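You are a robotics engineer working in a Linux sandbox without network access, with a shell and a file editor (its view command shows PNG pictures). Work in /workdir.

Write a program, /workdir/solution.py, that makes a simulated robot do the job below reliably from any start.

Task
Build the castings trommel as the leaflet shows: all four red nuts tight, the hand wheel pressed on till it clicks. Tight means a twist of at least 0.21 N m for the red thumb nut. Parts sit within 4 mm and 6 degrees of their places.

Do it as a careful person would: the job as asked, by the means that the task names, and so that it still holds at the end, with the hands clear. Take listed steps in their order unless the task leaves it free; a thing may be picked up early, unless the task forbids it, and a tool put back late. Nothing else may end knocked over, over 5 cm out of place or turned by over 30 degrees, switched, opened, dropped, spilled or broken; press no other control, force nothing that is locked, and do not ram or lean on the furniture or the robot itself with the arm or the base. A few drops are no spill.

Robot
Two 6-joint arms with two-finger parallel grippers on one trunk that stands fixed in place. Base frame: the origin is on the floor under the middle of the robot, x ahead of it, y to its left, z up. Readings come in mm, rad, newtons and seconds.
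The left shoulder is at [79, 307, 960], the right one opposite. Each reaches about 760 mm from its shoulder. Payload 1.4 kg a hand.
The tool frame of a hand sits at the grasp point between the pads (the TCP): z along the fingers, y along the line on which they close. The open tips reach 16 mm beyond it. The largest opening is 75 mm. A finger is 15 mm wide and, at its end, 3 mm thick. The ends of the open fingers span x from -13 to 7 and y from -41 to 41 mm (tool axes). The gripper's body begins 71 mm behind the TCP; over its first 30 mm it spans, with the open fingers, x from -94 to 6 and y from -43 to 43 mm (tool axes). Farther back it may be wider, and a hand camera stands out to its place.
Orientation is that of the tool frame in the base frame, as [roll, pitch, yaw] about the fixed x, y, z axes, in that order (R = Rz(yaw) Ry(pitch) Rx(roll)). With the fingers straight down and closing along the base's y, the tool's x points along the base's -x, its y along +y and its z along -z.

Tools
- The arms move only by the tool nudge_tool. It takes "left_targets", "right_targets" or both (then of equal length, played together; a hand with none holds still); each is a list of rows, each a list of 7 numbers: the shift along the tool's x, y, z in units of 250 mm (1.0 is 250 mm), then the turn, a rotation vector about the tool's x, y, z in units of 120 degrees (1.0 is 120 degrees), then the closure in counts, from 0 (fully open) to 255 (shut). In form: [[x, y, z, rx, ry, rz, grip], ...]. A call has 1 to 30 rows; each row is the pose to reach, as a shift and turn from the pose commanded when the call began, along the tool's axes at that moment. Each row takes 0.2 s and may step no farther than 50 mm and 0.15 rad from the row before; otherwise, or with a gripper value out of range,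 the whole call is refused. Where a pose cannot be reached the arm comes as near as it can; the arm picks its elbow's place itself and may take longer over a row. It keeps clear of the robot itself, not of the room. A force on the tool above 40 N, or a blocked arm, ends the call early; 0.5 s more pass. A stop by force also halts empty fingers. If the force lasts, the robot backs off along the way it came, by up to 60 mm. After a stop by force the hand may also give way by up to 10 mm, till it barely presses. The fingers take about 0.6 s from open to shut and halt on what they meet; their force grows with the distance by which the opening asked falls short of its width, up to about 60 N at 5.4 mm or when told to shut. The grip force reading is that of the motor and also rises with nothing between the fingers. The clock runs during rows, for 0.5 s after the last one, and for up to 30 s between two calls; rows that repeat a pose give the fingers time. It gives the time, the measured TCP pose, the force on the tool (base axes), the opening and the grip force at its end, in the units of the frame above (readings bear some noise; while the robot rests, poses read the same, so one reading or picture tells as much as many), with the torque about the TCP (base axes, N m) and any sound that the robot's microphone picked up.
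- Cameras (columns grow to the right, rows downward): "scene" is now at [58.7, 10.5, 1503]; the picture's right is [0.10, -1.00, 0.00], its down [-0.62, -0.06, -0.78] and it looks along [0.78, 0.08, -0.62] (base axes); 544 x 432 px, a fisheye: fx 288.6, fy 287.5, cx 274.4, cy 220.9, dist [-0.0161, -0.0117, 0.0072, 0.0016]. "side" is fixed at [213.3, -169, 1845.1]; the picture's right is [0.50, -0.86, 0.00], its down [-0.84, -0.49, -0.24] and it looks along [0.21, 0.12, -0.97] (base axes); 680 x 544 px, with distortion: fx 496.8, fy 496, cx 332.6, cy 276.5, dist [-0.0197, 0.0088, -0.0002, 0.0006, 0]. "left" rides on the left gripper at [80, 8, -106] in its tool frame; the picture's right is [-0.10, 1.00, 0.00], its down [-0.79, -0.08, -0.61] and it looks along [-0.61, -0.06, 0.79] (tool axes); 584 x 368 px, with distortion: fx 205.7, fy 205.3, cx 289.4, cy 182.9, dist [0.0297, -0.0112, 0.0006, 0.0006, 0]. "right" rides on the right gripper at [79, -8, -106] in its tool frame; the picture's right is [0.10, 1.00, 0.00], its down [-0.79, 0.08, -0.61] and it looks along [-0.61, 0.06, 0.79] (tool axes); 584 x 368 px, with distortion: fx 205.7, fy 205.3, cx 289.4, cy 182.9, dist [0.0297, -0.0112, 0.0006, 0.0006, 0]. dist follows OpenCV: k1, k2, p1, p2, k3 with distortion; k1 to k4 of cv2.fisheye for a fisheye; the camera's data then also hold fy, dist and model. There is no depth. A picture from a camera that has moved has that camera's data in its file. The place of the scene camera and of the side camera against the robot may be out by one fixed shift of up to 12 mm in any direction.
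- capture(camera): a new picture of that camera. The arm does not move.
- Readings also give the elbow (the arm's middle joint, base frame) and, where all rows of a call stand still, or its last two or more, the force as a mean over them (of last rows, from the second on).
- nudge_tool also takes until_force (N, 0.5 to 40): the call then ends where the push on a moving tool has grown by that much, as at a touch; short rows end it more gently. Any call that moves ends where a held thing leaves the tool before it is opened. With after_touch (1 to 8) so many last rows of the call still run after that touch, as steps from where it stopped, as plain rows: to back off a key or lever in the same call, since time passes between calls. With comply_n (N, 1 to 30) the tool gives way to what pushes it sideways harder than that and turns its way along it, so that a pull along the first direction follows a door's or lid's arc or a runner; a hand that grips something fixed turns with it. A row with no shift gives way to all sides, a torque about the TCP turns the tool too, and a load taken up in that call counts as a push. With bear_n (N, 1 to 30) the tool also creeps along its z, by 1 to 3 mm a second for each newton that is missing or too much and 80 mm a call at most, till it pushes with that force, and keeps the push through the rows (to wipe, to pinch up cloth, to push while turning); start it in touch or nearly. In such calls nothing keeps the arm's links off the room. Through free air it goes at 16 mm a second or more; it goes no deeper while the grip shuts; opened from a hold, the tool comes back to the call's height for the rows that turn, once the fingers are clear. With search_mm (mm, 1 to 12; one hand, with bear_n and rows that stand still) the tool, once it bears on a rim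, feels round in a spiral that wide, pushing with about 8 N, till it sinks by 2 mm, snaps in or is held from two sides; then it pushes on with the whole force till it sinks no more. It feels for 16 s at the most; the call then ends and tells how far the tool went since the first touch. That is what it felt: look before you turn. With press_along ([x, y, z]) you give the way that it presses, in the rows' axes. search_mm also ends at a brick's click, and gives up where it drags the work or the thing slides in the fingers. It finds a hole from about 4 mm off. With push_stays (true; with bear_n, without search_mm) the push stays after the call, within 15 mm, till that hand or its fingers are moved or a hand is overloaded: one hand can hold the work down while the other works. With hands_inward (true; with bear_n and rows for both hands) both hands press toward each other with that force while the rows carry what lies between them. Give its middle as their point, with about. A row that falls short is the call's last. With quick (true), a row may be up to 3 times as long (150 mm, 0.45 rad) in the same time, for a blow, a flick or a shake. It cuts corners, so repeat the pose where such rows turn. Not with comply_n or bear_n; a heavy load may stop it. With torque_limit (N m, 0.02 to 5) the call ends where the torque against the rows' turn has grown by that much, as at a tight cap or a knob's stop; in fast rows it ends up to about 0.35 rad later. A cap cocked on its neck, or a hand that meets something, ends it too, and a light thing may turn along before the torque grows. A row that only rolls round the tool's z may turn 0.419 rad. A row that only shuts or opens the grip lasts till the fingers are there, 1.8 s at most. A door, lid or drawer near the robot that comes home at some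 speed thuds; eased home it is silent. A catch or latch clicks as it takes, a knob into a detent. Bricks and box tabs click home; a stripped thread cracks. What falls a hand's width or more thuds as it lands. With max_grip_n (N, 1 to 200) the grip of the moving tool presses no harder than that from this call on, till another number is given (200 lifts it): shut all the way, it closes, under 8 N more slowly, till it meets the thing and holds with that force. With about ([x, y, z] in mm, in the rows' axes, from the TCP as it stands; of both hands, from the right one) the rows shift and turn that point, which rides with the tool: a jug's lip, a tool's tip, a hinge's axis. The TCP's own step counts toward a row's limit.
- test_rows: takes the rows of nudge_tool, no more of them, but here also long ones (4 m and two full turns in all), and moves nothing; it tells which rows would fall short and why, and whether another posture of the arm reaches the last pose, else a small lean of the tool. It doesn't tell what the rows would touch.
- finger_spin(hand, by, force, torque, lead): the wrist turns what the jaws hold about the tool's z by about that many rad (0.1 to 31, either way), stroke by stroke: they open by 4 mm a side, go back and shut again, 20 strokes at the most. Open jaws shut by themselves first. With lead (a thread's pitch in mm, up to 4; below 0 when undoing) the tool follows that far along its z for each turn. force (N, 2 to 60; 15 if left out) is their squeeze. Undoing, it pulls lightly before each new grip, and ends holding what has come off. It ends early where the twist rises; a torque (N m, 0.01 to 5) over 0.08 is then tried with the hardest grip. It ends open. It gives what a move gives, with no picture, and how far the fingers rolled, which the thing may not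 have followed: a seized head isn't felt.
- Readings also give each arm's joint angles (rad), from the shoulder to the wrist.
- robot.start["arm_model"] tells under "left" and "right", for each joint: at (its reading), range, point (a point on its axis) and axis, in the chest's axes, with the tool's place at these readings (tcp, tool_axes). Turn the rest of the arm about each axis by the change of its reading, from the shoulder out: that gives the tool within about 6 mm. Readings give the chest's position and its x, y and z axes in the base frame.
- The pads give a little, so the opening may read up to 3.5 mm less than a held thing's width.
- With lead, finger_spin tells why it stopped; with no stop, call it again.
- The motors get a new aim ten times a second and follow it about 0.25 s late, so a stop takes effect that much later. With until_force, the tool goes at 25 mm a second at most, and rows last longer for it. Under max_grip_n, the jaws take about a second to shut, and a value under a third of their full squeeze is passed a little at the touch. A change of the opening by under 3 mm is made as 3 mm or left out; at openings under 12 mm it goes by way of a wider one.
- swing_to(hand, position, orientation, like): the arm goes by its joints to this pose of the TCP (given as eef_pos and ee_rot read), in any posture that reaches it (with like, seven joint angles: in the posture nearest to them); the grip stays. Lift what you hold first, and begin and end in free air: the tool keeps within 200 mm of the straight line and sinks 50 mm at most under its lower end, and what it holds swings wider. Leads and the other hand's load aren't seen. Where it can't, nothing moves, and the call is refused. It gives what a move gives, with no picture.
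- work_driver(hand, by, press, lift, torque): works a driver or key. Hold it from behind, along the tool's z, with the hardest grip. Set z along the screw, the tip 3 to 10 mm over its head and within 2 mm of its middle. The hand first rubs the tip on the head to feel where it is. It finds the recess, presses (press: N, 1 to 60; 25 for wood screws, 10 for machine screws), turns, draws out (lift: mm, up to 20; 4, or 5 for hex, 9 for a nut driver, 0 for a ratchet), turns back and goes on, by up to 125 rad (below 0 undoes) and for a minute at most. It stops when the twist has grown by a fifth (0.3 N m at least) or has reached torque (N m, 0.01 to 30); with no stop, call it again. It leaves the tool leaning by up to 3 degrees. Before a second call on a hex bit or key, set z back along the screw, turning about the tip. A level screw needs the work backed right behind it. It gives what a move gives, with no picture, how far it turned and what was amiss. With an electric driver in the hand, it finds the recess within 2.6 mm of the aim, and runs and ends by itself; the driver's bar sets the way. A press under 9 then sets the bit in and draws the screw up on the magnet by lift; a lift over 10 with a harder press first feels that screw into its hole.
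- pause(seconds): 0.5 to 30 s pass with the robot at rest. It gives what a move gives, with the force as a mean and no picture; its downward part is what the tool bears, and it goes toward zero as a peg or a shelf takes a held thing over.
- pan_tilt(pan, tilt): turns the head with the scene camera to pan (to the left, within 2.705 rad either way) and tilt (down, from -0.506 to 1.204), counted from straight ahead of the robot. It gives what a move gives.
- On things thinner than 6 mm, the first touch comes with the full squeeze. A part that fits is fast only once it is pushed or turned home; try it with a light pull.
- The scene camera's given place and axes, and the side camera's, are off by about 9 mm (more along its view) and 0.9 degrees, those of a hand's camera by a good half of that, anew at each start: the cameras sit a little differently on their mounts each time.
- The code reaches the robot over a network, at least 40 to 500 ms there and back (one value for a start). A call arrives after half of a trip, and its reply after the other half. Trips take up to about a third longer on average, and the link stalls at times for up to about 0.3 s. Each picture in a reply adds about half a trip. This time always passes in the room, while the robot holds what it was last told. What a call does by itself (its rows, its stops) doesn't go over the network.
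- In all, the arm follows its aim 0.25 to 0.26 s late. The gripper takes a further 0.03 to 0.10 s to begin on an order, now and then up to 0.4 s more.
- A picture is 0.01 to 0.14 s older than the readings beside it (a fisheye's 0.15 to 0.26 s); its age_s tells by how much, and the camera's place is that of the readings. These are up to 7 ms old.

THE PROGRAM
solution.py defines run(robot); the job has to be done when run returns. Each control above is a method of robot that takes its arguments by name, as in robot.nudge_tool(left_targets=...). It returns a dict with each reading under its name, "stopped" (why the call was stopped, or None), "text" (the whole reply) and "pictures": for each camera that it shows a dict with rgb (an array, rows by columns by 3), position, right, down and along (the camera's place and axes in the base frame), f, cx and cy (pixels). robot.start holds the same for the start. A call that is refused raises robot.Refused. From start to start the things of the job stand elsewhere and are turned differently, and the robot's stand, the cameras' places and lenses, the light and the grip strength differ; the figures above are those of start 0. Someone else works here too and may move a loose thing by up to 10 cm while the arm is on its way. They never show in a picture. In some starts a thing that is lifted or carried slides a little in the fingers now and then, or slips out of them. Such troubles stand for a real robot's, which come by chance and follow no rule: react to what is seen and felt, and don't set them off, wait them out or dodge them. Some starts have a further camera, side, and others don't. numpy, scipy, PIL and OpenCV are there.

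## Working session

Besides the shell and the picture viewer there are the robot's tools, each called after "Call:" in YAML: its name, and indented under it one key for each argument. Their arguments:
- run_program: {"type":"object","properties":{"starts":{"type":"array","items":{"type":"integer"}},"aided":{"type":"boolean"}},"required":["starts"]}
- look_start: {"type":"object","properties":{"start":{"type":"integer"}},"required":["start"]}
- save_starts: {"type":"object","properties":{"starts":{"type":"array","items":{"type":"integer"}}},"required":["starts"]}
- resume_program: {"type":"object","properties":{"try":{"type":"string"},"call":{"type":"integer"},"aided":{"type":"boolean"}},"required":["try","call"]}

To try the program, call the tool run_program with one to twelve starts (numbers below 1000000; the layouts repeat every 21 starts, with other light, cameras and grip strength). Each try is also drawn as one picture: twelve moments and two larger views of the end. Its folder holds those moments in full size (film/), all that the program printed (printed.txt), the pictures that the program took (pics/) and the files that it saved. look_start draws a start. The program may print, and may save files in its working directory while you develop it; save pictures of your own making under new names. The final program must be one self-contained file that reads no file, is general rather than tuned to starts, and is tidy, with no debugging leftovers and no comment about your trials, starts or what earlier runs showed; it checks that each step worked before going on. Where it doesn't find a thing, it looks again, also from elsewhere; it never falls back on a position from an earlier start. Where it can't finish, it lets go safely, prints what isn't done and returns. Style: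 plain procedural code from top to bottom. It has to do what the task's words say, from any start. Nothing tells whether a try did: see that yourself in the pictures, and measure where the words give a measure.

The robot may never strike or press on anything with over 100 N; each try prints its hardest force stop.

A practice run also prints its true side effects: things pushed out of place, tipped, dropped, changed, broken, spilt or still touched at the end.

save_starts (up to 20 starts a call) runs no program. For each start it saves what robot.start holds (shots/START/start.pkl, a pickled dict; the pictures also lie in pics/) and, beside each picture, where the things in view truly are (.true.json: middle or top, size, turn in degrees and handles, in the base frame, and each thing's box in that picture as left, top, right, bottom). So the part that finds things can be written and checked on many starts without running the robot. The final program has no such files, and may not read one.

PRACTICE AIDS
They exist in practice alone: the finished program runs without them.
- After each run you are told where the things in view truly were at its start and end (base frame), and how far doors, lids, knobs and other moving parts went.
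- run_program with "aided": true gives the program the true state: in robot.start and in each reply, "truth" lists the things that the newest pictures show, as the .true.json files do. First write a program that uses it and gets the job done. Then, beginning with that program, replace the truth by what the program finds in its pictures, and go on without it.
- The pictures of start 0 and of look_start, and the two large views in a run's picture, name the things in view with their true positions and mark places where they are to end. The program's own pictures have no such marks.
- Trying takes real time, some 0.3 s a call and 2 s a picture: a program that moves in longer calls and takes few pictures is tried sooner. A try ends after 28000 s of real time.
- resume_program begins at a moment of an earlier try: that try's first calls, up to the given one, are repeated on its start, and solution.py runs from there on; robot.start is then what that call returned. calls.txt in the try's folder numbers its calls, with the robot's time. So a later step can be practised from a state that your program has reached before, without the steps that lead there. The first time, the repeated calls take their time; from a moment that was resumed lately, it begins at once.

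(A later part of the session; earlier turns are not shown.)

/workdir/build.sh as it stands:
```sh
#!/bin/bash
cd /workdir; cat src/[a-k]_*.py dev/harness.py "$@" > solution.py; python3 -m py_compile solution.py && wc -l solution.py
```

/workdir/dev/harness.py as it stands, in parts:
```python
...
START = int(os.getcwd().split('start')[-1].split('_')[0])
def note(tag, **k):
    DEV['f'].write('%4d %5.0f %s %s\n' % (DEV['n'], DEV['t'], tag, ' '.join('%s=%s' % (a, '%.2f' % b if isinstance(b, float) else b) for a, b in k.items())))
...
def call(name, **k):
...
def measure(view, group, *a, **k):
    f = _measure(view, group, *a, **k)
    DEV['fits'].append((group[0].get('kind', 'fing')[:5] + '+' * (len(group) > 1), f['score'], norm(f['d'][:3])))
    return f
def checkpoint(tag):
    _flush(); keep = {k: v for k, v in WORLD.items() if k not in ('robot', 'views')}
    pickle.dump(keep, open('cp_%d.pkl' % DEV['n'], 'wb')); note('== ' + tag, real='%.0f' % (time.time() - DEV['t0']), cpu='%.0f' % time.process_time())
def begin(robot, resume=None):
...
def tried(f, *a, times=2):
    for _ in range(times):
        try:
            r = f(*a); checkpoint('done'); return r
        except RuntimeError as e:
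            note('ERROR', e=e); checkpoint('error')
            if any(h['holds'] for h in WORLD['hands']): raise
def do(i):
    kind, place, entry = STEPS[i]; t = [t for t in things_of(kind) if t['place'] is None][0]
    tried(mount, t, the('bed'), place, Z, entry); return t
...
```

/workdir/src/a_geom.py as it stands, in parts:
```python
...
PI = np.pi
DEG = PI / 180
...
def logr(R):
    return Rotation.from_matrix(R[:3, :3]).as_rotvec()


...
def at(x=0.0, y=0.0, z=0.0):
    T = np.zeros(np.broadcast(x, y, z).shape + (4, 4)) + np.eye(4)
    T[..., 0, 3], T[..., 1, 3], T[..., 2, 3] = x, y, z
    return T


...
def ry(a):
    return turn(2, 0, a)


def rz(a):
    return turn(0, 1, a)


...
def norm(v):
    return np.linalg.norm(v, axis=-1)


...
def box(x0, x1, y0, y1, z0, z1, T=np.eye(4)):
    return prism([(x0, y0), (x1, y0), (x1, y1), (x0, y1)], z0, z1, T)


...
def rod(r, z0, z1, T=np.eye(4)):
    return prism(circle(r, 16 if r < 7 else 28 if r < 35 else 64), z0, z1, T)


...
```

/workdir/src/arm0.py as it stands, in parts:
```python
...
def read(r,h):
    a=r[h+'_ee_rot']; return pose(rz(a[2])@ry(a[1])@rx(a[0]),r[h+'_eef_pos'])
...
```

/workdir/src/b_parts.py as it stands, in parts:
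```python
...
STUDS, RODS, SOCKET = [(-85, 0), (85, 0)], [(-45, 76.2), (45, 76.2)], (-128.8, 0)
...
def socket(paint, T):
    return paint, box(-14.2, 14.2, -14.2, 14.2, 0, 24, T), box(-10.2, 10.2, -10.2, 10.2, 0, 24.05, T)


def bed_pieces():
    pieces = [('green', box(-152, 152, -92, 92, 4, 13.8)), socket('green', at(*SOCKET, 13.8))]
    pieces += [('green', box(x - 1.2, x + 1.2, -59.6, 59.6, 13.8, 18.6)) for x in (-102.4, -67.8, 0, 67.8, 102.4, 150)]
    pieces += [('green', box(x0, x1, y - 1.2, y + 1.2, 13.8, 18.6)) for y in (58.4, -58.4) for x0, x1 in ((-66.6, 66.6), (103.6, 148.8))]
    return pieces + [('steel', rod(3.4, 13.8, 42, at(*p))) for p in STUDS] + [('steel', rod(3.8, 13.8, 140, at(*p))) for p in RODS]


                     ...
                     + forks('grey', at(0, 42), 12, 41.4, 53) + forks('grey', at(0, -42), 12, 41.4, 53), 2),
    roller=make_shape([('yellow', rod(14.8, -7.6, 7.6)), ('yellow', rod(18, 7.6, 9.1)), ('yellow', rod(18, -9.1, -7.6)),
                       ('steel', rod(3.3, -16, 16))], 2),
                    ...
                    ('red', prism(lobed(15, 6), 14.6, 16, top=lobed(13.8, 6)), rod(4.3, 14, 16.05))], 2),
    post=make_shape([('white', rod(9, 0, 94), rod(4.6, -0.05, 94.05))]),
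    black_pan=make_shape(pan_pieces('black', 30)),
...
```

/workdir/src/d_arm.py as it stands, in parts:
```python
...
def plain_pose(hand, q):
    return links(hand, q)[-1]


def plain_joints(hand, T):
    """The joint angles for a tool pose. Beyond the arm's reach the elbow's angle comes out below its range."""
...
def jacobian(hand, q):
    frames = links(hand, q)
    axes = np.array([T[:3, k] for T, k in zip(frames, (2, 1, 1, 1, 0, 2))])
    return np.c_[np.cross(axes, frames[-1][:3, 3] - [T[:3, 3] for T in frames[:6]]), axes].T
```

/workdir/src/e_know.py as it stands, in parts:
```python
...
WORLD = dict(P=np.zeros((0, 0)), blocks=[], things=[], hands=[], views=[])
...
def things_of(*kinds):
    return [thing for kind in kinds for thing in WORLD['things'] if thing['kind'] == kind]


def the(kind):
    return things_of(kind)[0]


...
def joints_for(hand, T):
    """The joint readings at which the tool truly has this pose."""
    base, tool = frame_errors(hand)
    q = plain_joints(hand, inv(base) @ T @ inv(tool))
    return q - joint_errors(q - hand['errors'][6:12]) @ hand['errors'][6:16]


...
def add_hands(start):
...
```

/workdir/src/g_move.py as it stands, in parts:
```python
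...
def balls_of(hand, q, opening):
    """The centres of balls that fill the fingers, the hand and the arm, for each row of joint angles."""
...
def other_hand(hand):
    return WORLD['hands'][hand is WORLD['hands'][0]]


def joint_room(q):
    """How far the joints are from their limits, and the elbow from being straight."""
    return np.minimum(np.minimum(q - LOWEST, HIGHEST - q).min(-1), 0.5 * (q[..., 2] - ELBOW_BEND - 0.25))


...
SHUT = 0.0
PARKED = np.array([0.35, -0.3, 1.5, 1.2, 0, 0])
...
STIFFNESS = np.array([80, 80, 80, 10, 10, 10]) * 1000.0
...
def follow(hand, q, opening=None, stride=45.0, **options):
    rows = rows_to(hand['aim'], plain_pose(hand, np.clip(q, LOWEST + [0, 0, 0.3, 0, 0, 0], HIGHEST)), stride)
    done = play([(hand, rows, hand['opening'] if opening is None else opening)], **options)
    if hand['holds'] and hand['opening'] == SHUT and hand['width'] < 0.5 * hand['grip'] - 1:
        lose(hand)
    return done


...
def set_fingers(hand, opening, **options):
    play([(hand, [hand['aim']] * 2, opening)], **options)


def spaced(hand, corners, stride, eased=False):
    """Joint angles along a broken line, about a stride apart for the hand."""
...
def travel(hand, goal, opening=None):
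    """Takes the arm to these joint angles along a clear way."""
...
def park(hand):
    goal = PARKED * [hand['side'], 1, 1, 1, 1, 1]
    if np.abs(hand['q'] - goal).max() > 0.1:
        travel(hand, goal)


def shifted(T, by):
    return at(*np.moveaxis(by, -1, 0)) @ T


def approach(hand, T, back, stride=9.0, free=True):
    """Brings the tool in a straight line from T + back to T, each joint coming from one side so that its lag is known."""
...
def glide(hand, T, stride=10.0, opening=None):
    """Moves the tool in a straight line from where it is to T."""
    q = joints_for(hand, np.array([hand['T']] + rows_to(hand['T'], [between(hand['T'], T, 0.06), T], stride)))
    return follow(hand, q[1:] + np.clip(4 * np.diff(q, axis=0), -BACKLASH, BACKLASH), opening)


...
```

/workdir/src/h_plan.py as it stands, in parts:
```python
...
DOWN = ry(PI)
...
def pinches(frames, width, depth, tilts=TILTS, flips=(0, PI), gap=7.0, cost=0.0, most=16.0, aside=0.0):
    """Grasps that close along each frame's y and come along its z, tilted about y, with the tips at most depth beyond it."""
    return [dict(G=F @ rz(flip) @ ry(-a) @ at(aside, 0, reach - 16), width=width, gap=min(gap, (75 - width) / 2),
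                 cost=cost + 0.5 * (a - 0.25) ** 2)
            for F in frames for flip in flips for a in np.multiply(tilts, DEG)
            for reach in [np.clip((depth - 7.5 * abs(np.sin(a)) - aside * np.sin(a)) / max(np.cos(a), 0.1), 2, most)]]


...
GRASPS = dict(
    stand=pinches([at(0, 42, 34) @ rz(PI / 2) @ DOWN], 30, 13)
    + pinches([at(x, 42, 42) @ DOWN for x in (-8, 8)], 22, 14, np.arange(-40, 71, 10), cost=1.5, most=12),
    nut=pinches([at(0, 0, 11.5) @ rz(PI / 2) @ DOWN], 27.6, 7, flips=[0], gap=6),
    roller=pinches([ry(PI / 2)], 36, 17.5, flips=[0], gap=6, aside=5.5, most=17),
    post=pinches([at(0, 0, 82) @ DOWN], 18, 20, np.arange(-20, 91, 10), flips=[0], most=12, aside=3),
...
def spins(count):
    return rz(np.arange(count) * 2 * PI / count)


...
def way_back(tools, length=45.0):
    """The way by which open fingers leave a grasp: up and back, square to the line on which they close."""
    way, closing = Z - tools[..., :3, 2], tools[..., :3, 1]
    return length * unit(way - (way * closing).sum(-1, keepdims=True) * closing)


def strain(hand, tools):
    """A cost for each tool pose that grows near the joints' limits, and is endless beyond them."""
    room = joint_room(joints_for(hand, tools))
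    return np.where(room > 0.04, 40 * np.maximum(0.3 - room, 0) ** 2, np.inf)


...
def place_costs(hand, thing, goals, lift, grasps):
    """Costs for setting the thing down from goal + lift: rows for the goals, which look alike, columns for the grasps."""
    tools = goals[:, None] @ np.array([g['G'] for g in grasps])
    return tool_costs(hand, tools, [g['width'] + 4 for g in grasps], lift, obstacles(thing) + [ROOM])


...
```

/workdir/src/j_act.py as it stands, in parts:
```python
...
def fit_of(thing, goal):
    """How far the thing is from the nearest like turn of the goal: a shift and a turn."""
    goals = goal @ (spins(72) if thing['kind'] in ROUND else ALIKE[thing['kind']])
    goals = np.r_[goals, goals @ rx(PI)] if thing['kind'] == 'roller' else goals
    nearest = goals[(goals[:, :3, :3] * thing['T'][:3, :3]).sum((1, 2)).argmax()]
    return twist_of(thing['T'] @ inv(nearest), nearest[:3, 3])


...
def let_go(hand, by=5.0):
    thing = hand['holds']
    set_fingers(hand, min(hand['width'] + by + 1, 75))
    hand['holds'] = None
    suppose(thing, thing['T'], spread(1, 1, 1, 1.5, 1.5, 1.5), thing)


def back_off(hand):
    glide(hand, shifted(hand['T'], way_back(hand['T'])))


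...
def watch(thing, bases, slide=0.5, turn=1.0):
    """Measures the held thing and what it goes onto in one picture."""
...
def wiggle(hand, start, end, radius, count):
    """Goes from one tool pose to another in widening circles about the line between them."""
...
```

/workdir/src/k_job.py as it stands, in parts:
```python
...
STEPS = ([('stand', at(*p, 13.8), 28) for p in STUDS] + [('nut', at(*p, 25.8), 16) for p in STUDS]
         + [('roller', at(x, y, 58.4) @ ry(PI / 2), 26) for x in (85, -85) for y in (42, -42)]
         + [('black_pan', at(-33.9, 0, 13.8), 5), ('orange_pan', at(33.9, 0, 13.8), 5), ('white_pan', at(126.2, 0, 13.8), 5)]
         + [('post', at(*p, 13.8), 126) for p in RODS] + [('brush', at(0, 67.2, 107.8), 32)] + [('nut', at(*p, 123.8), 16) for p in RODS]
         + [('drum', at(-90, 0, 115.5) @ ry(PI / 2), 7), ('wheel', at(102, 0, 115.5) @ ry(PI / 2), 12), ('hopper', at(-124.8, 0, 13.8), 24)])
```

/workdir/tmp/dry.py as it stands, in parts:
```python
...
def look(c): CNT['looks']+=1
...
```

```bash
cd /workdir && python3 - <<'EOF'
import re
p='src/b_parts.py'; s=open(p).read()
s=s.replace("""[('green', box(-152, 152, -92, 92, 4, 13.8)), socket('green', at(*SOCKET, 13.8))]""","""[('green', box(-152, 152, -91.7, 91.7, 3.6, 13.8)), socket('green', at(*SOCKET, 14))]""")
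s=s.replace("13.8, 18.6)","13.8, 19)").replace("rod(3.4, 13.8, 42, at","rod(3.3, 13.8, 42.4, at")
s=s.replace("box(-14.2, 14.2, -14.2, 14.2, 0, 24, T), box(-10.2, 10.2, -10.2, 10.2, 0, 24.05, T)","box(-14.5, 14.5, -14.5, 14.5, -0.2, 24.1, T), box(-10.1, 10.1, -10.1, 10.1, -0.2, 24.15, T)")
s=s.replace("rod(14.8, -7.6, 7.6)), ('yellow', rod(18, 7.6, 9.1)), ('yellow', rod(18, -9.1, -7.6))","rod(14.9, -7.5, 7.5)), ('yellow', rod(18, 7.5, 9)), ('yellow', rod(18, -9, -7.5))")
s=s.replace("rod(4.6, -0.05, 94.05)","rod(4.45, -0.05, 94.05)")
open(p,'w').write(s)
p='src/h_plan.py'; s=open(p).read()
s=s.replace("stand=pinches([at(0, 42, 34) @ rz(PI / 2) @ DOWN], 30, 13)","stand=pinches([at(0, 0, 10) @ rz(PI / 2) @ DOWN], 30, 5.5, flips=[0])\n    + pinches([at(0, 42, 34) @ rz(PI / 2) @ DOWN], 30, 13, cost=3)").replace("np.arange(-40, 71, 10), cost=1.5, most=12),\n    nut","np.arange(-40, 71, 10), cost=3.5, most=12),\n    nut")
open(p,'w').write(s)
EOF
cat > dev/x2.py <<'EOF'
def sync(hand): hand['aim'] = plain_pose(hand, hand['q']); hand['opening'] = hand['width'] if not hand['holds'] else SHUT
def hover(t, i):
    kind, place, entry = STEPS[i]; bed = the('bed')
    places, G = tried(fetch, t, bed, place, Z, entry); hand = t['hand']
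    costs = place_costs(hand, t, bed['T'] @ places, Z * (entry + 22), [dict(G=G, width=hand['width'])]); note('costs', c=costs[:, 0])
    ok = np.isfinite(costs[:, 0]) * 1.0; place = places[(2 * ok + np.roll(ok, 1) + np.roll(ok, -1) + .5 * np.roll(ok, 2) + .5 * np.roll(ok, -2) - np.minimum(costs[:, 0], 9) * .1).argmax() if kind == 'nut' else costs[:, 0].argmin()]
    tool_at = lambda h, a=0, d=0: bed['T'] @ shifted(place, Z * h + d) @ rz(a) @ inv(t['local'])
    off = lambda: (inv(bed['T']) @ t['T'] - place)[:3, 3]
    travel(hand, joints_for(hand, tool_at(entry + 22))); watch(t, [bed], 1.5, 4)
    approach(hand, tool_at(entry + 7), Z * 14); watch(t, [bed]); note('hover', off=off()); checkpoint('hover')
    return hand, bed, entry, tool_at, off
def search(hand, t, off, mm=5, n=8):
    r = call('nudge_tool', **{hand['name'] + '_targets': [[0] * 6 + [255]] * 2}, bear_n=n, search_mm=mm, press_along=(-hand['T'][2, :3]).tolist())
    note('searched', off=off(), f=np.array(r[hand['name'] + '_force'])); watch(t, [the('bed')], 1, 3); note('seen', off=off(), tilt=t['T'][:2, 2] / DEG)
    sync(hand); set_fingers(hand, SHUT); note('still', off=off())
def search_test(i, d):
    t = [t for t in things_of(STEPS[i][0]) if t['place'] is None][0]
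    hand, bed, entry, tool_at, off = hover(t, i)
    approach(hand, tool_at(entry + 2, 0, np.array(d)), Z * 12); note('hover', off=off()); search(hand, t, off, 6)
    if off()[2] > 4 and off()[2] < entry - 3: wiggle(hand, hand['T'], tool_at(-3), (0.7, 0.7), int(entry / 6) + 4); note('down', off=off())
    T = hand['T']; let_go(hand); note('opened', moved=(hand['T'] - T)[:3, 3]); T = hand['T']; back_off(hand); note('backed', miss=(hand['T'] - T)[:3, 3] - way_back(T)); sync(hand)
    measure(look(hand['camera']), [t], 0.3); note('left', fit=fit_of(t, bed['T'] @ STEPS[i][1]) / [1, 1, 1, DEG, DEG, DEG]); t['place'] = STEPS[i][1]; checkpoint('done')
def press_q(hand, F): return jacobian(hand, hand['q'])[:3].T @ F / STIFFNESS
def nut_test(i, vertical, seek=True):
    if vertical: GRASPS['nut'] = GRASPS['nut'][3:4]
    t = min(things_of('nut'), key=lambda t: norm(t['T'][:2, 3] - (380, -250)))
    hand, bed, entry, tool_at, off = hover(t, i)
    approach(hand, tool_at(entry + 3), Z * 12); note('hover', off=off())
    if seek: search(hand, t, off, 4, 5)
    else:
        approach(hand, tool_at(entry - 3), Z * 16, 5, free=False); note('peck', off=off()); watch(t, [bed]); note('seen', off=off())
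        follow(hand, [joints_for(hand, tool_at(off()[2])) + press_q(hand, -2.5 * Z)] * 2); note('pressed', off=off()); watch(t, [bed]); note('seen', off=off())
    checkpoint('on')
    if not vertical:
        for a in range(8):
            h = off()[2]
            follow(hand, joints_for(hand, np.array([tool_at(h, b) for b in np.linspace(.52 * (a > 0), -.52, 9)])) + press_q(hand, -2 * Z)); note('turned', off=off(), tq=hand['torque'] * 100, w=hand['width'])
            h = off()[2]; follow(hand, joints_for(hand, np.array([tool_at(h, -.52)] * 2)))
            watch(t, [bed]); note('seen', off=off(), tilt=t['T'][:2, 2] / DEG)
            h = off()[2]; set_fingers(hand, 39); look(hand['camera']); follow(hand, joints_for(hand, np.array([tool_at(h, b) for b in np.linspace(-.52, .52, 9)]))); set_fingers(hand, SHUT); note('regrip', off=off(), w=hand['width'])
    else:
        for by in (6.28, 6.28, 12, 25, 31):
            r = call('finger_spin', hand=hand['name'], by=by, lead=1.5, torque=0.3); sync(hand)
            note('spun', off=off(), w=hand['width']); watch(t, [bed], 2, 10); note('seen', off=off())
def body_probe(robot):
    WORLD['robot'] = robot; add_hands(robot.start); out = []
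    for hand in WORLD['hands']:
        hand.update(aim=plain_pose(hand, hand['q']), looks=0)
        follow(hand, spaced(hand, [hand['q'], np.r_[hand['q'][0], PARKED[1:]], PARKED * [hand['side'], 1, 1, 1, 1, 1]], 40))
    rng = np.random.default_rng(START)
    for n in range(700):
        hand = WORLD['hands'][n % 2]
        while True:
            T = at(rng.uniform(150, 330), hand['side'] * rng.uniform(-150, 560), rng.uniform(750, 950)) @ rz(rng.uniform(-PI, PI)) @ ry(PI - rng.uniform(0, 1.2)) @ rz(rng.uniform(-PI, PI))
            poses = np.array([shifted(T, X * d) for d in range(200, -1, -20)]); q = plain_joints(hand, poses); ok = joint_room(q) > 0.03
            if ok[:6].all() and ok.sum() == np.argmin(np.r_[ok, False]) and balls_of(hand, q[ok][-1:], 50.0)[0, :-6, 0].min() < 200: break
        steps = inv(hand['aim']) @ poses[ok]
        try: r = robot.test_rows(**{hand['name'] + '_targets': np.c_[steps[:, :3, 3] / 250, Rotation.from_matrix(steps[:, :3, :3]).as_rotvec() / (120 * DEG), np.zeros(len(steps))].tolist()})
        except robot.Refused as e: r = dict(text='REF ' + str(e))
        out.append((n % 2, q[ok], r['text']))
    pickle.dump(out, open('probe.pkl', 'wb'))
def bed_test(d):
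    hand, bed = WORLD['hands'][0], the('bed'); park(other_hand(hand))
    tools = bed['T'] @ at(*SOCKET, 33) @ spins(4) @ DOWN; tool = tools[strain(hand, tools).argmin()]
    travel(hand, joints_for(hand, shifted(tool, Z * 50)), 50); look(hand['camera']); approach(hand, tool, Z * 30); set_fingers(hand, SHUT); T0 = hand['T']
    for k in range(1, 9):
        follow(hand, joints_for(hand, np.array([shifted(tool, np.array(d) * k / 8)])), stride=8); r = call('pause', seconds=0.5); note('pull', moved=(hand['T'] - T0)[:3, 3], f=np.array(r['left_force']), tilt=logr(hand['T'] @ inv(T0)) / DEG)
    follow(hand, [hand['q']], stride=20); set_fingers(hand, 60); glide(hand, shifted(hand['T'], 100 * Z))
def experiment(robot):
    if START == 12: return body_probe(robot)
    begin(robot)
    if START == 33:
        for i in (0, 1, 4, 5, 6, 7, 16): do(i)
    if START == 54: search_test(18, (0, 0, 0)); search_test(11, (2, 1, 0)); search_test(1, (-2, 2, 0))
    if START == 75: do(1); nut_test(3, False, False)
    if START == 96: search_test(1, (2, -2, 0)); nut_test(3, False)
    if START == 16: do(1); nut_test(3, True)
    if START == 37: do(1); nut_test(3, True, False)
    if START == 58: do(12); nut_test(15, True)
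    if START == 117: do(11); do(12); do(13); nut_test(15, False, False)
    if START == 138: bed_test((-200, -40, 0))
    if START == 159: do(9); do(10); do(8)
EOF
./build.sh dev/x2.py
```

```text
1696 solution.py
```

Call:
run_program:
  starts: [12,33,54,75,96,16,37,58,117,138,159]
  aided: true

```text
start 12: the program ran to its end; ended at 158 s after 702 calls; force stops 0; side effects: none; picture: runs/010_start12/film.png
truly, at the start (base frame, mm): trommel bed plate middle [439.0, 70.0, 810.0], turned -91.0 degrees; roller stand middle [250.0, 236.0, 775.0], turned -158.0 degrees; white brush post middle [409.0, -133.0, 796.0], turned -89.0 degrees; roller stand middle [310.0, 329.0, 775.0], turned -90.0 degrees; white brush post middle [410.0, -183.0, 796.0], turned -89.0 degrees; yellow roller middle [421.0, 270.0, 769.0], turned -90.0 degrees; yellow roller middle [421.0, 332.0, 769.0], turned -90.0 degrees; yellow roller middle [487.0, 270.0, 769.0], turned -90.0 degrees; yellow roller middle [487.0, 332.0, 769.0], turned -90.0 degrees; black catch pan middle [254.0, -389.0, 765.0], turned -21.0 degrees; orange catch pan middle [305.0, -270.0, 765.0], turned -89.0 degrees; white catch pan middle [430.0, -392.0, 765.0], turned -116.0 degrees; mesh brush middle [554.0, -229.0, 757.0], turned -89.0 degrees; mesh drum middle [532.0, 546.0, 849.0], turned -84.0 degrees; feed hopper middle [343.0, 488.0, 814.0], turned -141.0 degrees; red thumb nut middle [490.0, -282.0, 757.0], turned -42.0 degrees
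truly, at the end (base frame, mm): trommel bed plate middle [439.0, 70.0, 810.0], turned -91.0 degrees; roller stand middle [250.0, 236.0, 775.0], turned -158.0 degrees; white brush post middle [409.0, -133.0, 796.0], turned -89.0 degrees; roller stand middle [310.0, 329.0, 775.0], turned -90.0 degrees; white brush post middle [410.0, -183.0, 796.0], turned -89.0 degrees; yellow roller middle [421.0, 270.0, 769.0], turned -90.0 degrees; yellow roller middle [421.0, 332.0, 769.0], turned -90.0 degrees; yellow roller middle [487.0, 270.0, 769.0], turned -90.0 degrees; yellow roller middle [487.0, 332.0, 769.0], turned -90.0 degrees; black catch pan middle [254.0, -389.0, 765.0], turned -21.0 degrees; orange catch pan middle [305.0, -270.0, 765.0], turned -89.0 degrees; white catch pan middle [430.0, -392.0, 765.0], turned -116.0 degrees; mesh brush middle [554.0, -229.0, 757.0], turned -89.0 degrees; mesh drum middle [532.0, 546.0, 849.0], turned -84.0 degrees; feed hopper middle [343.0, 488.0, 814.0], turned -141.0 degrees; red thumb nut middle [490.0, -282.0, 757.0], turned -42.0 degrees

start 33: the program ran to its end; ended at 314 s after 151 calls; force stops 0; side effects: roller2 is still touched; picture: runs/010_start33/film.png
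truly, at the start (base frame, mm): trommel bed plate middle [439.0, 70.0, 810.0], turned -91.0 degrees; roller stand middle [250.0, 236.0, 775.0], turned -158.0 degrees; white brush post middle [409.0, -133.0, 796.0], turned -89.0 degrees; roller stand middle [310.0, 329.0, 775.0], turned -90.0 degrees; white brush post middle [410.0, -183.0, 796.0], turned -89.0 degrees; yellow roller middle [421.0, 270.0, 769.0], turned -90.0 degrees; yellow roller middle [421.0, 332.0, 769.0], turned -90.0 degrees; yellow roller middle [487.0, 270.0, 769.0], turned -90.0 degrees; yellow roller middle [487.0, 332.0, 769.0], turned -90.0 degrees; black catch pan middle [254.0, -389.0, 765.0], turned -21.0 degrees; orange catch pan middle [305.0, -270.0, 765.0], turned -89.0 degrees; white catch pan middle [430.0, -392.0, 765.0], turned -116.0 degrees; mesh brush middle [554.0, -229.0, 757.0], turned -89.0 degrees; mesh drum middle [532.0, 546.0, 849.0], turned -84.0 degrees; feed hopper middle [343.0, 488.0, 814.0], turned -141.0 degrees; red thumb nut middle [490.0, -282.0, 757.0], turned -42.0 degrees
truly, at the end (base frame, mm): trommel bed plate middle [439.0, 70.0, 810.0], turned -91.0 degrees; roller stand middle [437.0, -15.0, 780.0], turned -91.0 degrees; white brush post middle [409.0, -133.0, 796.0], turned -89.0 degrees; roller stand middle [441.0, 155.0, 780.0], turned -91.0 degrees; white brush post middle [410.0, -183.0, 796.0], turned -89.0 degrees; yellow roller middle [480.0, -17.0, 799.0], turned 89.0 degrees; yellow roller middle [484.0, 153.0, 799.0], turned 89.0 degrees; yellow roller middle [112.0, 7.0, 156.0], turned 178.0 degrees; yellow roller middle [399.0, 157.0, 799.0], turned -91.0 degrees; black catch pan middle [254.0, -389.0, 765.0], turned -21.0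 degrees; orange catch pan middle [305.0, -270.0, 765.0], turned -89.0 degrees; white catch pan middle [430.0, -392.0, 765.0], turned -116.0 degrees; mesh brush middle [554.0, -229.0, 757.0], turned -89.0 degrees; mesh drum middle [433.0, 56.0, 849.0], turned 178.0 degrees; feed hopper middle [343.0, 489.0, 814.0], turned -141.0 degrees; red thumb nut middle [490.0, -282.0, 757.0], turned -42.0 degrees

start 54: the program ran to its end; ended at 212 s after 76 calls; force stops 0; side effects: none; picture: runs/010_start54/film.png
truly, at the start (base frame, mm): trommel bed plate middle [439.0, 70.0, 810.0], turned -91.0 degrees; roller stand middle [250.0, 236.0, 775.0], turned -158.0 degrees; white brush post middle [409.0, -133.0, 796.0], turned -89.0 degrees; roller stand middle [310.0, 329.0, 775.0], turned -90.0 degrees; white brush post middle [410.0, -183.0, 796.0], turned -89.0 degrees; yellow roller middle [421.0, 270.0, 769.0], turned -90.0 degrees; yellow roller middle [421.0, 332.0, 769.0], turned -90.0 degrees; yellow roller middle [487.0, 270.0, 769.0], turned -90.0 degrees; yellow roller middle [487.0, 332.0, 769.0], turned -90.0 degrees; black catch pan middle [254.0, -389.0, 765.0], turned -21.0 degrees; orange catch pan middle [305.0, -270.0, 765.0], turned -89.0 degrees; white catch pan middle [430.0, -392.0, 765.0], turned -116.0 degrees; mesh brush middle [554.0, -229.0, 757.0], turned -89.0 degrees; mesh drum middle [532.0, 546.0, 849.0], turned -84.0 degrees; feed hopper middle [343.0, 488.0, 814.0], turned -141.0 degrees; red thumb nut middle [490.0, -282.0, 757.0], turned -42.0 degrees
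truly, at the end (base frame, mm): trommel bed plate middle [439.0, 70.0, 810.0], turned -91.0 degrees; roller stand middle [250.0, 236.0, 775.0], turned -158.0 degrees; white brush post middle [579.0, 101.0, 761.0], turned 55.0 degrees; roller stand middle [446.0, 26.0, 774.0], turned -49.0 degrees; white brush post middle [409.0, -182.0, 796.0], turned -89.0 degrees; yellow roller middle [422.0, 268.0, 769.0], turned -90.0 degrees; yellow roller middle [423.0, 333.0, 769.0], turned -90.0 degrees; yellow roller middle [489.0, 270.0, 769.0], turned -90.0 degrees; yellow roller middle [488.0, 332.0, 769.0], turned -91.0 degrees; black catch pan middle [254.0, -389.0, 765.0], turned -21.0 degrees; orange catch pan middle [305.0, -270.0, 765.0], turned -89.0 degrees; white catch pan middle [430.0, -392.0, 765.0], turned -116.0 degrees; mesh brush middle [554.0, -229.0, 757.0], turned -89.0 degrees; mesh drum middle [558.0, 604.0, 842.0], turned -87.0 degrees; feed hopper middle [452.0, 255.0, 797.0], turned -10.0 degrees; red thumb nut middle [490.0, -282.0, 757.0], turned -42.0 degrees

start 75: the program ran to its end; ended at 176 s after 91 calls; force stops 0; side effects: trommel nut3 is still touched; picture: runs/010_start75/film.png
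truly, at the start (base frame, mm): trommel bed plate middle [439.0, 70.0, 810.0], turned -91.0 degrees; roller stand middle [250.0, 236.0, 775.0], turned -158.0 degrees; white brush post middle [409.0, -133.0, 796.0], turned -89.0 degrees; roller stand middle [310.0, 329.0, 775.0], turned -90.0 degrees; white brush post middle [410.0, -183.0, 796.0], turned -89.0 degrees; yellow roller middle [421.0, 270.0, 769.0], turned -90.0 degrees; yellow roller middle [421.0, 332.0, 769.0], turned -90.0 degrees; yellow roller middle [487.0, 270.0, 769.0], turned -90.0 degrees; yellow roller middle [487.0, 332.0, 769.0], turned -90.0 degrees; black catch pan middle [254.0, -389.0, 765.0], turned -21.0 degrees; orange catch pan middle [305.0, -270.0, 765.0], turned -89.0 degrees; white catch pan middle [430.0, -392.0, 765.0], turned -116.0 degrees; mesh brush middle [554.0, -229.0, 757.0], turned -89.0 degrees; mesh drum middle [532.0, 546.0, 849.0], turned -84.0 degrees; feed hopper middle [343.0, 488.0, 814.0], turned -141.0 degrees; red thumb nut middle [490.0, -282.0, 757.0], turned -42.0 degrees
truly, at the end (base frame, mm): trommel bed plate middle [457.0, 78.0, 810.0], turned -100.0 degrees; roller stand middle [251.0, 237.0, 775.0], turned -158.0 degrees; white brush post middle [409.0, -133.0, 796.0], turned -89.0 degrees; roller stand middle [442.0, -6.0, 780.0], turned 80.0 degrees; white brush post middle [410.0, -183.0, 796.0], turned -89.0 degrees; yellow roller middle [422.0, 272.0, 769.0], turned -90.0 degrees; yellow roller middle [422.0, 334.0, 769.0], turned -90.0 degrees; yellow roller middle [488.0, 272.0, 769.0], turned -90.0 degrees; yellow roller middle [488.0, 334.0, 769.0], turned -90.0 degrees; black catch pan middle [254.0, -389.0, 765.0], turned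 -21.0 degrees; orange catch pan middle [305.0, -270.0, 765.0], turned -89.0 degrees; white catch pan middle [430.0, -392.0, 765.0], turned -116.0 degrees; mesh brush middle [554.0, -229.0, 757.0], turned -89.0 degrees; mesh drum middle [533.0, 548.0, 849.0], turned -84.0 degrees; feed hopper middle [343.0, 490.0, 814.0], turned -141.0 degrees; red thumb nut middle [490.0, -282.0, 757.0], turned -42.0 degrees

start 96: the program ran to its end; ended at 104 s after 40 calls; force stops 0; side effects: none; picture: runs/010_start96/film.png
truly, at the start (base frame, mm): trommel bed plate middle [439.0, 70.0, 810.0], turned -91.0 degrees; roller stand middle [250.0, 236.0, 775.0], turned -158.0 degrees; white brush post middle [409.0, -133.0, 796.0], turned -89.0 degrees; roller stand middle [310.0, 329.0, 775.0], turned -90.0 degrees; white brush post middle [410.0, -183.0, 796.0], turned -89.0 degrees; yellow roller middle [421.0, 270.0, 769.0], turned -90.0 degrees; yellow roller middle [421.0, 332.0, 769.0], turned -90.0 degrees; yellow roller middle [487.0, 270.0, 769.0], turned -90.0 degrees; yellow roller middle [487.0, 332.0, 769.0], turned -90.0 degrees; black catch pan middle [254.0, -389.0, 765.0], turned -21.0 degrees; orange catch pan middle [305.0, -270.0, 765.0], turned -89.0 degrees; white catch pan middle [430.0, -392.0, 765.0], turned -116.0 degrees; mesh brush middle [554.0, -229.0, 757.0], turned -89.0 degrees; mesh drum middle [532.0, 546.0, 849.0], turned -84.0 degrees; feed hopper middle [343.0, 488.0, 814.0], turned -141.0 degrees; red thumb nut middle [490.0, -282.0, 757.0], turned -42.0 degrees
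truly, at the end (base frame, mm): trommel bed plate middle [439.0, 70.0, 810.0], turned -91.0 degrees; roller stand middle [250.0, 236.0, 775.0], turned -158.0 degrees; white brush post middle [409.0, -133.0, 796.0], turned -89.0 degrees; roller stand middle [432.0, -28.0, 799.0], turned 95.0 degrees; white brush post middle [410.0, -183.0, 796.0], turned -89.0 degrees; yellow roller middle [421.0, 270.0, 769.0], turned -90.0 degrees; yellow roller middle [421.0, 332.0, 769.0], turned -90.0 degrees; yellow roller middle [487.0, 270.0, 769.0], turned -90.0 degrees; yellow roller middle [487.0, 332.0, 769.0], turned -90.0 degrees; black catch pan middle [254.0, -389.0, 765.0], turned -21.0 degrees; orange catch pan middle [305.0, -270.0, 765.0], turned -89.0 degrees; white catch pan middle [430.0, -392.0, 765.0], turned -116.0 degrees; mesh brush middle [554.0, -229.0, 757.0], turned -89.0 degrees; mesh drum middle [532.0, 546.0, 849.0], turned -84.0 degrees; feed hopper middle [343.0, 488.0, 814.0], turned -141.0 degrees; red thumb nut middle [490.0, -282.0, 757.0], turned -42.0 degrees

start 16: the program ran to its end; ended at 87 s after 40 calls; force stops 0; side effects: none; picture: runs/010_start16/film.png
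truly, at the start (base frame, mm): trommel bed plate middle [451.0, -15.0, 810.0], turned -168.0 degrees; roller stand middle [449.0, 470.0, 775.0], turned 176.0 degrees; white brush post middle [460.0, -177.0, 796.0], turned -90.0 degrees; roller stand middle [274.0, 320.0, 773.0], turned -18.0 degrees; white brush post middle [460.0, -227.0, 796.0], turned -90.0 degrees; yellow roller middle [467.0, 230.0, 769.0], turned -90.0 degrees; yellow roller middle [467.0, 292.0, 769.0], turned -90.0 degrees; yellow roller middle [533.0, 230.0, 769.0], turned -90.0 degrees; yellow roller middle [533.0, 292.0, 769.0], turned -90.0 degrees; black catch pan middle [354.0, -432.0, 765.0], turned 105.0 degrees; orange catch pan middle [355.0, -313.0, 765.0], turned -90.0 degrees; white catch pan middle [495.0, -412.0, 765.0], turned -90.0 degrees; mesh brush middle [617.0, -329.0, 757.0], turned 110.0 degrees; mesh drum middle [615.0, 416.0, 851.0], turned -96.0 degrees; feed hopper middle [361.0, 453.0, 814.0], turned -51.0 degrees; red thumb nut middle [298.0, -171.0, 757.0], turned -84.0 degrees
truly, at the end (base frame, mm): trommel bed plate middle [451.0, -15.0, 810.0], turned -168.0 degrees; roller stand middle [368.0, -33.0, 780.0], turned 12.0 degrees; white brush post middle [460.0, -177.0, 796.0], turned -90.0 degrees; roller stand middle [274.0, 320.0, 773.0], turned -18.0 degrees; white brush post middle [460.0, -227.0, 796.0], turned -90.0 degrees; yellow roller middle [467.0, 230.0, 769.0], turned -90.0 degrees; yellow roller middle [467.0, 292.0, 769.0], turned -90.0 degrees; yellow roller middle [533.0, 230.0, 769.0], turned -90.0 degrees; yellow roller middle [533.0, 292.0, 769.0], turned -90.0 degrees; black catch pan middle [354.0, -432.0, 765.0], turned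 105.0 degrees; orange catch pan middle [355.0, -313.0, 765.0], turned -90.0 degrees; white catch pan middle [495.0, -412.0, 765.0], turned -90.0 degrees; mesh brush middle [617.0, -329.0, 757.0], turned 110.0 degrees; mesh drum middle [615.0, 416.0, 851.0], turned -96.0 degrees; feed hopper middle [361.0, 453.0, 814.0], turned -51.0 degrees; red thumb nut middle [298.0, -171.0, 757.0], turned -84.0 degrees

start 37: the program ran to its end; ended at 82 s after 39 calls; force stops 0; side effects: none; picture: runs/010_start37/film.png
truly, at the start (base frame, mm): trommel bed plate middle [451.0, -15.0, 810.0], turned -168.0 degrees; roller stand middle [449.0, 470.0, 775.0], turned 176.0 degrees; white brush post middle [460.0, -177.0, 796.0], turned -90.0 degrees; roller stand middle [274.0, 320.0, 773.0], turned -18.0 degrees; white brush post middle [460.0, -227.0, 796.0], turned -90.0 degrees; yellow roller middle [467.0, 230.0, 769.0], turned -90.0 degrees; yellow roller middle [467.0, 292.0, 769.0], turned -90.0 degrees; yellow roller middle [533.0, 230.0, 769.0], turned -90.0 degrees; yellow roller middle [533.0, 292.0, 769.0], turned -90.0 degrees; black catch pan middle [354.0, -432.0, 765.0], turned 105.0 degrees; orange catch pan middle [355.0, -313.0, 765.0], turned -90.0 degrees; white catch pan middle [495.0, -412.0, 765.0], turned -90.0 degrees; mesh brush middle [617.0, -329.0, 757.0], turned 110.0 degrees; mesh drum middle [615.0, 416.0, 851.0], turned -96.0 degrees; feed hopper middle [361.0, 453.0, 814.0], turned -51.0 degrees; red thumb nut middle [298.0, -171.0, 757.0], turned -84.0 degrees
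truly, at the end (base frame, mm): trommel bed plate middle [451.0, -15.0, 810.0], turned -168.0 degrees; roller stand middle [449.0, 470.0, 775.0], turned 176.0 degrees; white brush post middle [460.0, -177.0, 796.0], turned -90.0 degrees; roller stand middle [364.0, -33.0, 783.0], turned -169.0 degrees; white brush post middle [460.0, -227.0, 796.0], turned -90.0 degrees; yellow roller middle [467.0, 230.0, 769.0], turned -90.0 degrees; yellow roller middle [467.0, 292.0, 769.0], turned -90.0 degrees; yellow roller middle [533.0, 230.0, 769.0], turned -90.0 degrees; yellow roller middle [533.0, 292.0, 769.0], turned -90.0 degrees; black catch pan middle [354.0, -432.0, 765.0], turned 105.0 degrees; orange catch pan middle [355.0, -313.0, 765.0], turned -90.0 degrees; white catch pan middle [495.0, -412.0, 765.0], turned -90.0 degrees; mesh brush middle [617.0, -329.0, 757.0], turned 110.0 degrees; mesh drum middle [615.0, 416.0, 851.0], turned -96.0 degrees; feed hopper middle [361.0, 453.0, 814.0], turned -51.0 degrees; red thumb nut middle [298.0, -171.0, 757.0], turned -84.0 degrees

start 58: the program ran to its end; ended at 101 s after 41 calls; force stops 0; side effects: none; picture: runs/010_start58/film.png
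truly, at the start (base frame, mm): trommel bed plate middle [451.0, -15.0, 810.0], turned -168.0 degrees; roller stand middle [449.0, 470.0, 775.0], turned 176.0 degrees; white brush post middle [460.0, -177.0, 796.0], turned -90.0 degrees; roller stand middle [274.0, 320.0, 773.0], turned -18.0 degrees; white brush post middle [460.0, -227.0, 796.0], turned -90.0 degrees; yellow roller middle [467.0, 230.0, 769.0], turned -90.0 degrees; yellow roller middle [467.0, 292.0, 769.0], turned -90.0 degrees; yellow roller middle [533.0, 230.0, 769.0], turned -90.0 degrees; yellow roller middle [533.0, 292.0, 769.0], turned -90.0 degrees; black catch pan middle [354.0, -432.0, 765.0], turned 105.0 degrees; orange catch pan middle [355.0, -313.0, 765.0], turned -90.0 degrees; white catch pan middle [495.0, -412.0, 765.0], turned -90.0 degrees; mesh brush middle [617.0, -329.0, 757.0], turned 110.0 degrees; mesh drum middle [615.0, 416.0, 851.0], turned -96.0 degrees; feed hopper middle [361.0, 453.0, 814.0], turned -51.0 degrees; red thumb nut middle [298.0, -171.0, 757.0], turned -84.0 degrees
truly, at the end (base frame, mm): trommel bed plate middle [451.0, -15.0, 810.0], turned -168.0 degrees; roller stand middle [449.0, 470.0, 775.0], turned 176.0 degrees; white brush post middle [423.0, -98.0, 801.0], turned -25.0 degrees; roller stand middle [274.0, 320.0, 773.0], turned -18.0 degrees; white brush post middle [460.0, -227.0, 796.0], turned -90.0 degrees; yellow roller middle [467.0, 230.0, 769.0], turned -90.0 degrees; yellow roller middle [467.0, 292.0, 769.0], turned -90.0 degrees; yellow roller middle [533.0, 230.0, 769.0], turned -90.0 degrees; yellow roller middle [533.0, 292.0, 769.0], turned -90.0 degrees; black catch pan middle [354.0, -432.0, 765.0], turned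 105.0 degrees; orange catch pan middle [355.0, -313.0, 765.0], turned -90.0 degrees; white catch pan middle [495.0, -412.0, 765.0], turned -90.0 degrees; mesh brush middle [617.0, -329.0, 757.0], turned 110.0 degrees; mesh drum middle [615.0, 416.0, 851.0], turned -96.0 degrees; feed hopper middle [361.0, 453.0, 814.0], turned -51.0 degrees; red thumb nut middle [298.0, -171.0, 757.0], turned -84.0 degrees

start 117: the program ran to its end; ended at 281 s after 143 calls; force stops 0; side effects: none; picture: runs/010_start117/film.png
truly, at the start (base frame, mm): trommel bed plate middle [439.0, 70.0, 810.0], turned -91.0 degrees; roller stand middle [250.0, 236.0, 775.0], turned -158.0 degrees; white brush post middle [409.0, -133.0, 796.0], turned -89.0 degrees; roller stand middle [310.0, 329.0, 775.0], turned -90.0 degrees; white brush post middle [410.0, -183.0, 796.0], turned -89.0 degrees; yellow roller middle [421.0, 270.0, 769.0], turned -90.0 degrees; yellow roller middle [421.0, 332.0, 769.0], turned -90.0 degrees; yellow roller middle [487.0, 270.0, 769.0], turned -90.0 degrees; yellow roller middle [487.0, 332.0, 769.0], turned -90.0 degrees; black catch pan middle [254.0, -389.0, 765.0], turned -21.0 degrees; orange catch pan middle [305.0, -270.0, 765.0], turned -89.0 degrees; white catch pan middle [430.0, -392.0, 765.0], turned -116.0 degrees; mesh brush middle [554.0, -229.0, 757.0], turned -89.0 degrees; mesh drum middle [532.0, 546.0, 849.0], turned -84.0 degrees; feed hopper middle [343.0, 488.0, 814.0], turned -141.0 degrees; red thumb nut middle [490.0, -282.0, 757.0], turned -42.0 degrees
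truly, at the end (base frame, mm): trommel bed plate middle [439.0, 70.0, 810.0], turned -91.0 degrees; roller stand middle [250.0, 236.0, 775.0], turned -158.0 degrees; white brush post middle [517.0, 114.0, 801.0], turned -2.0 degrees; roller stand middle [310.0, 329.0, 775.0], turned -90.0 degrees; white brush post middle [515.0, 23.0, 801.0], turned -46.0 degrees; yellow roller middle [421.0, 270.0, 769.0], turned -90.0 degrees; yellow roller middle [421.0, 332.0, 769.0], turned -90.0 degrees; yellow roller middle [487.0, 270.0, 769.0], turned -90.0 degrees; yellow roller middle [487.0, 332.0, 769.0], turned -90.0 degrees; black catch pan middle [254.0, -389.0, 765.0], turned -21.0 degrees; orange catch pan middle [305.0, -269.0, 765.0], turned -89.0 degrees; white catch pan middle [430.0, -392.0, 765.0], turned -116.0 degrees; mesh brush middle [507.0, 69.0, 856.0], turned -91.0 degrees; mesh drum middle [532.0, 546.0, 849.0], turned -84.0 degrees; feed hopper middle [343.0, 488.0, 814.0], turned -141.0 degrees; red thumb nut middle [489.0, -281.0, 757.0], turned -42.0 degrees

start 138: the program ran to its end; ended at 91 s after 45 calls; force stops 0; side effects: none; picture: runs/010_start138/film.png
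truly, at the start (base frame, mm): trommel bed plate middle [439.0, 70.0, 810.0], turned -91.0 degrees; roller stand middle [250.0, 236.0, 775.0], turned -158.0 degrees; white brush post middle [409.0, -133.0, 796.0], turned -89.0 degrees; roller stand middle [310.0, 329.0, 775.0], turned -90.0 degrees; white brush post middle [410.0, -183.0, 796.0], turned -89.0 degrees; yellow roller middle [421.0, 270.0, 769.0], turned -90.0 degrees; yellow roller middle [421.0, 332.0, 769.0], turned -90.0 degrees; yellow roller middle [487.0, 270.0, 769.0], turned -90.0 degrees; yellow roller middle [487.0, 332.0, 769.0], turned -90.0 degrees; black catch pan middle [254.0, -389.0, 765.0], turned -21.0 degrees; orange catch pan middle [305.0, -270.0, 765.0], turned -89.0 degrees; white catch pan middle [430.0, -392.0, 765.0], turned -116.0 degrees; mesh brush middle [554.0, -229.0, 757.0], turned -89.0 degrees; mesh drum middle [532.0, 546.0, 849.0], turned -84.0 degrees; feed hopper middle [343.0, 488.0, 814.0], turned -141.0 degrees; red thumb nut middle [490.0, -282.0, 757.0], turned -42.0 degrees
truly, at the end (base frame, mm): trommel bed plate middle [335.0, 64.0, 810.0], turned -64.0 degrees; roller stand middle [243.0, 231.0, 774.0], turned 144.0 degrees; white brush post middle [408.0, -136.0, 796.0], turned -89.0 degrees; roller stand middle [310.0, 329.0, 775.0], turned -90.0 degrees; white brush post middle [409.0, -186.0, 796.0], turned -89.0 degrees; yellow roller middle [421.0, 270.0, 769.0], turned -90.0 degrees; yellow roller middle [421.0, 332.0, 769.0], turned -90.0 degrees; yellow roller middle [487.0, 270.0, 769.0], turned -90.0 degrees; yellow roller middle [487.0, 332.0, 769.0], turned -90.0 degrees; black catch pan middle [255.0, -394.0, 765.0], turned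 -21.0 degrees; orange catch pan middle [306.0, -274.0, 765.0], turned -89.0 degrees; white catch pan middle [431.0, -396.0, 765.0], turned -116.0 degrees; mesh brush middle [554.0, -231.0, 757.0], turned -89.0 degrees; mesh drum middle [532.0, 546.0, 849.0], turned -84.0 degrees; feed hopper middle [343.0, 489.0, 814.0], turned -141.0 degrees; red thumb nut middle [490.0, -285.0, 757.0], turned -42.0 degrees

start 159: the program ran to its end; ended at 130 s after 65 calls; force stops 0; side effects: none; picture: runs/010_start159/film.png
truly, at the start (base frame, mm): trommel bed plate middle [439.0, 70.0, 810.0], turned -91.0 degrees; roller stand middle [250.0, 236.0, 775.0], turned -158.0 degrees; white brush post middle [409.0, -133.0, 796.0], turned -89.0 degrees; roller stand middle [310.0, 329.0, 775.0], turned -90.0 degrees; white brush post middle [410.0, -183.0, 796.0], turned -89.0 degrees; yellow roller middle [421.0, 270.0, 769.0], turned -90.0 degrees; yellow roller middle [421.0, 332.0, 769.0], turned -90.0 degrees; yellow roller middle [487.0, 270.0, 769.0], turned -90.0 degrees; yellow roller middle [487.0, 332.0, 769.0], turned -90.0 degrees; black catch pan middle [254.0, -389.0, 765.0], turned -21.0 degrees; orange catch pan middle [305.0, -270.0, 765.0], turned -89.0 degrees; white catch pan middle [430.0, -392.0, 765.0], turned -116.0 degrees; mesh brush middle [554.0, -229.0, 757.0], turned -89.0 degrees; mesh drum middle [532.0, 546.0, 849.0], turned -84.0 degrees; feed hopper middle [343.0, 488.0, 814.0], turned -141.0 degrees; red thumb nut middle [490.0, -282.0, 757.0], turned -42.0 degrees
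truly, at the end (base frame, mm): trommel bed plate middle [439.0, 70.0, 810.0], turned -91.0 degrees; roller stand middle [250.0, 236.0, 775.0], turned -158.0 degrees; white brush post middle [409.0, -133.0, 796.0], turned -89.0 degrees; roller stand middle [310.0, 329.0, 775.0], turned -90.0 degrees; white brush post middle [410.0, -183.0, 796.0], turned -89.0 degrees; yellow roller middle [421.0, 270.0, 769.0], turned -90.0 degrees; yellow roller middle [421.0, 332.0, 769.0], turned -90.0 degrees; yellow roller middle [487.0, 270.0, 769.0], turned -90.0 degrees; yellow roller middle [487.0, 332.0, 769.0], turned -90.0 degrees; black catch pan middle [230.0, -417.0, 762.0], turned -33.0 degrees; orange catch pan middle [305.0, -270.0, 765.0], turned -89.0 degrees; white catch pan middle [430.0, -392.0, 765.0], turned -116.0 degrees; mesh brush middle [554.0, -229.0, 757.0], turned -89.0 degrees; mesh drum middle [532.0, 546.0, 849.0], turned -84.0 degrees; feed hopper middle [343.0, 488.0, 814.0], turned -141.0 degrees; red thumb nut middle [490.0, -282.0, 757.0], turned -42.0 degrees
```

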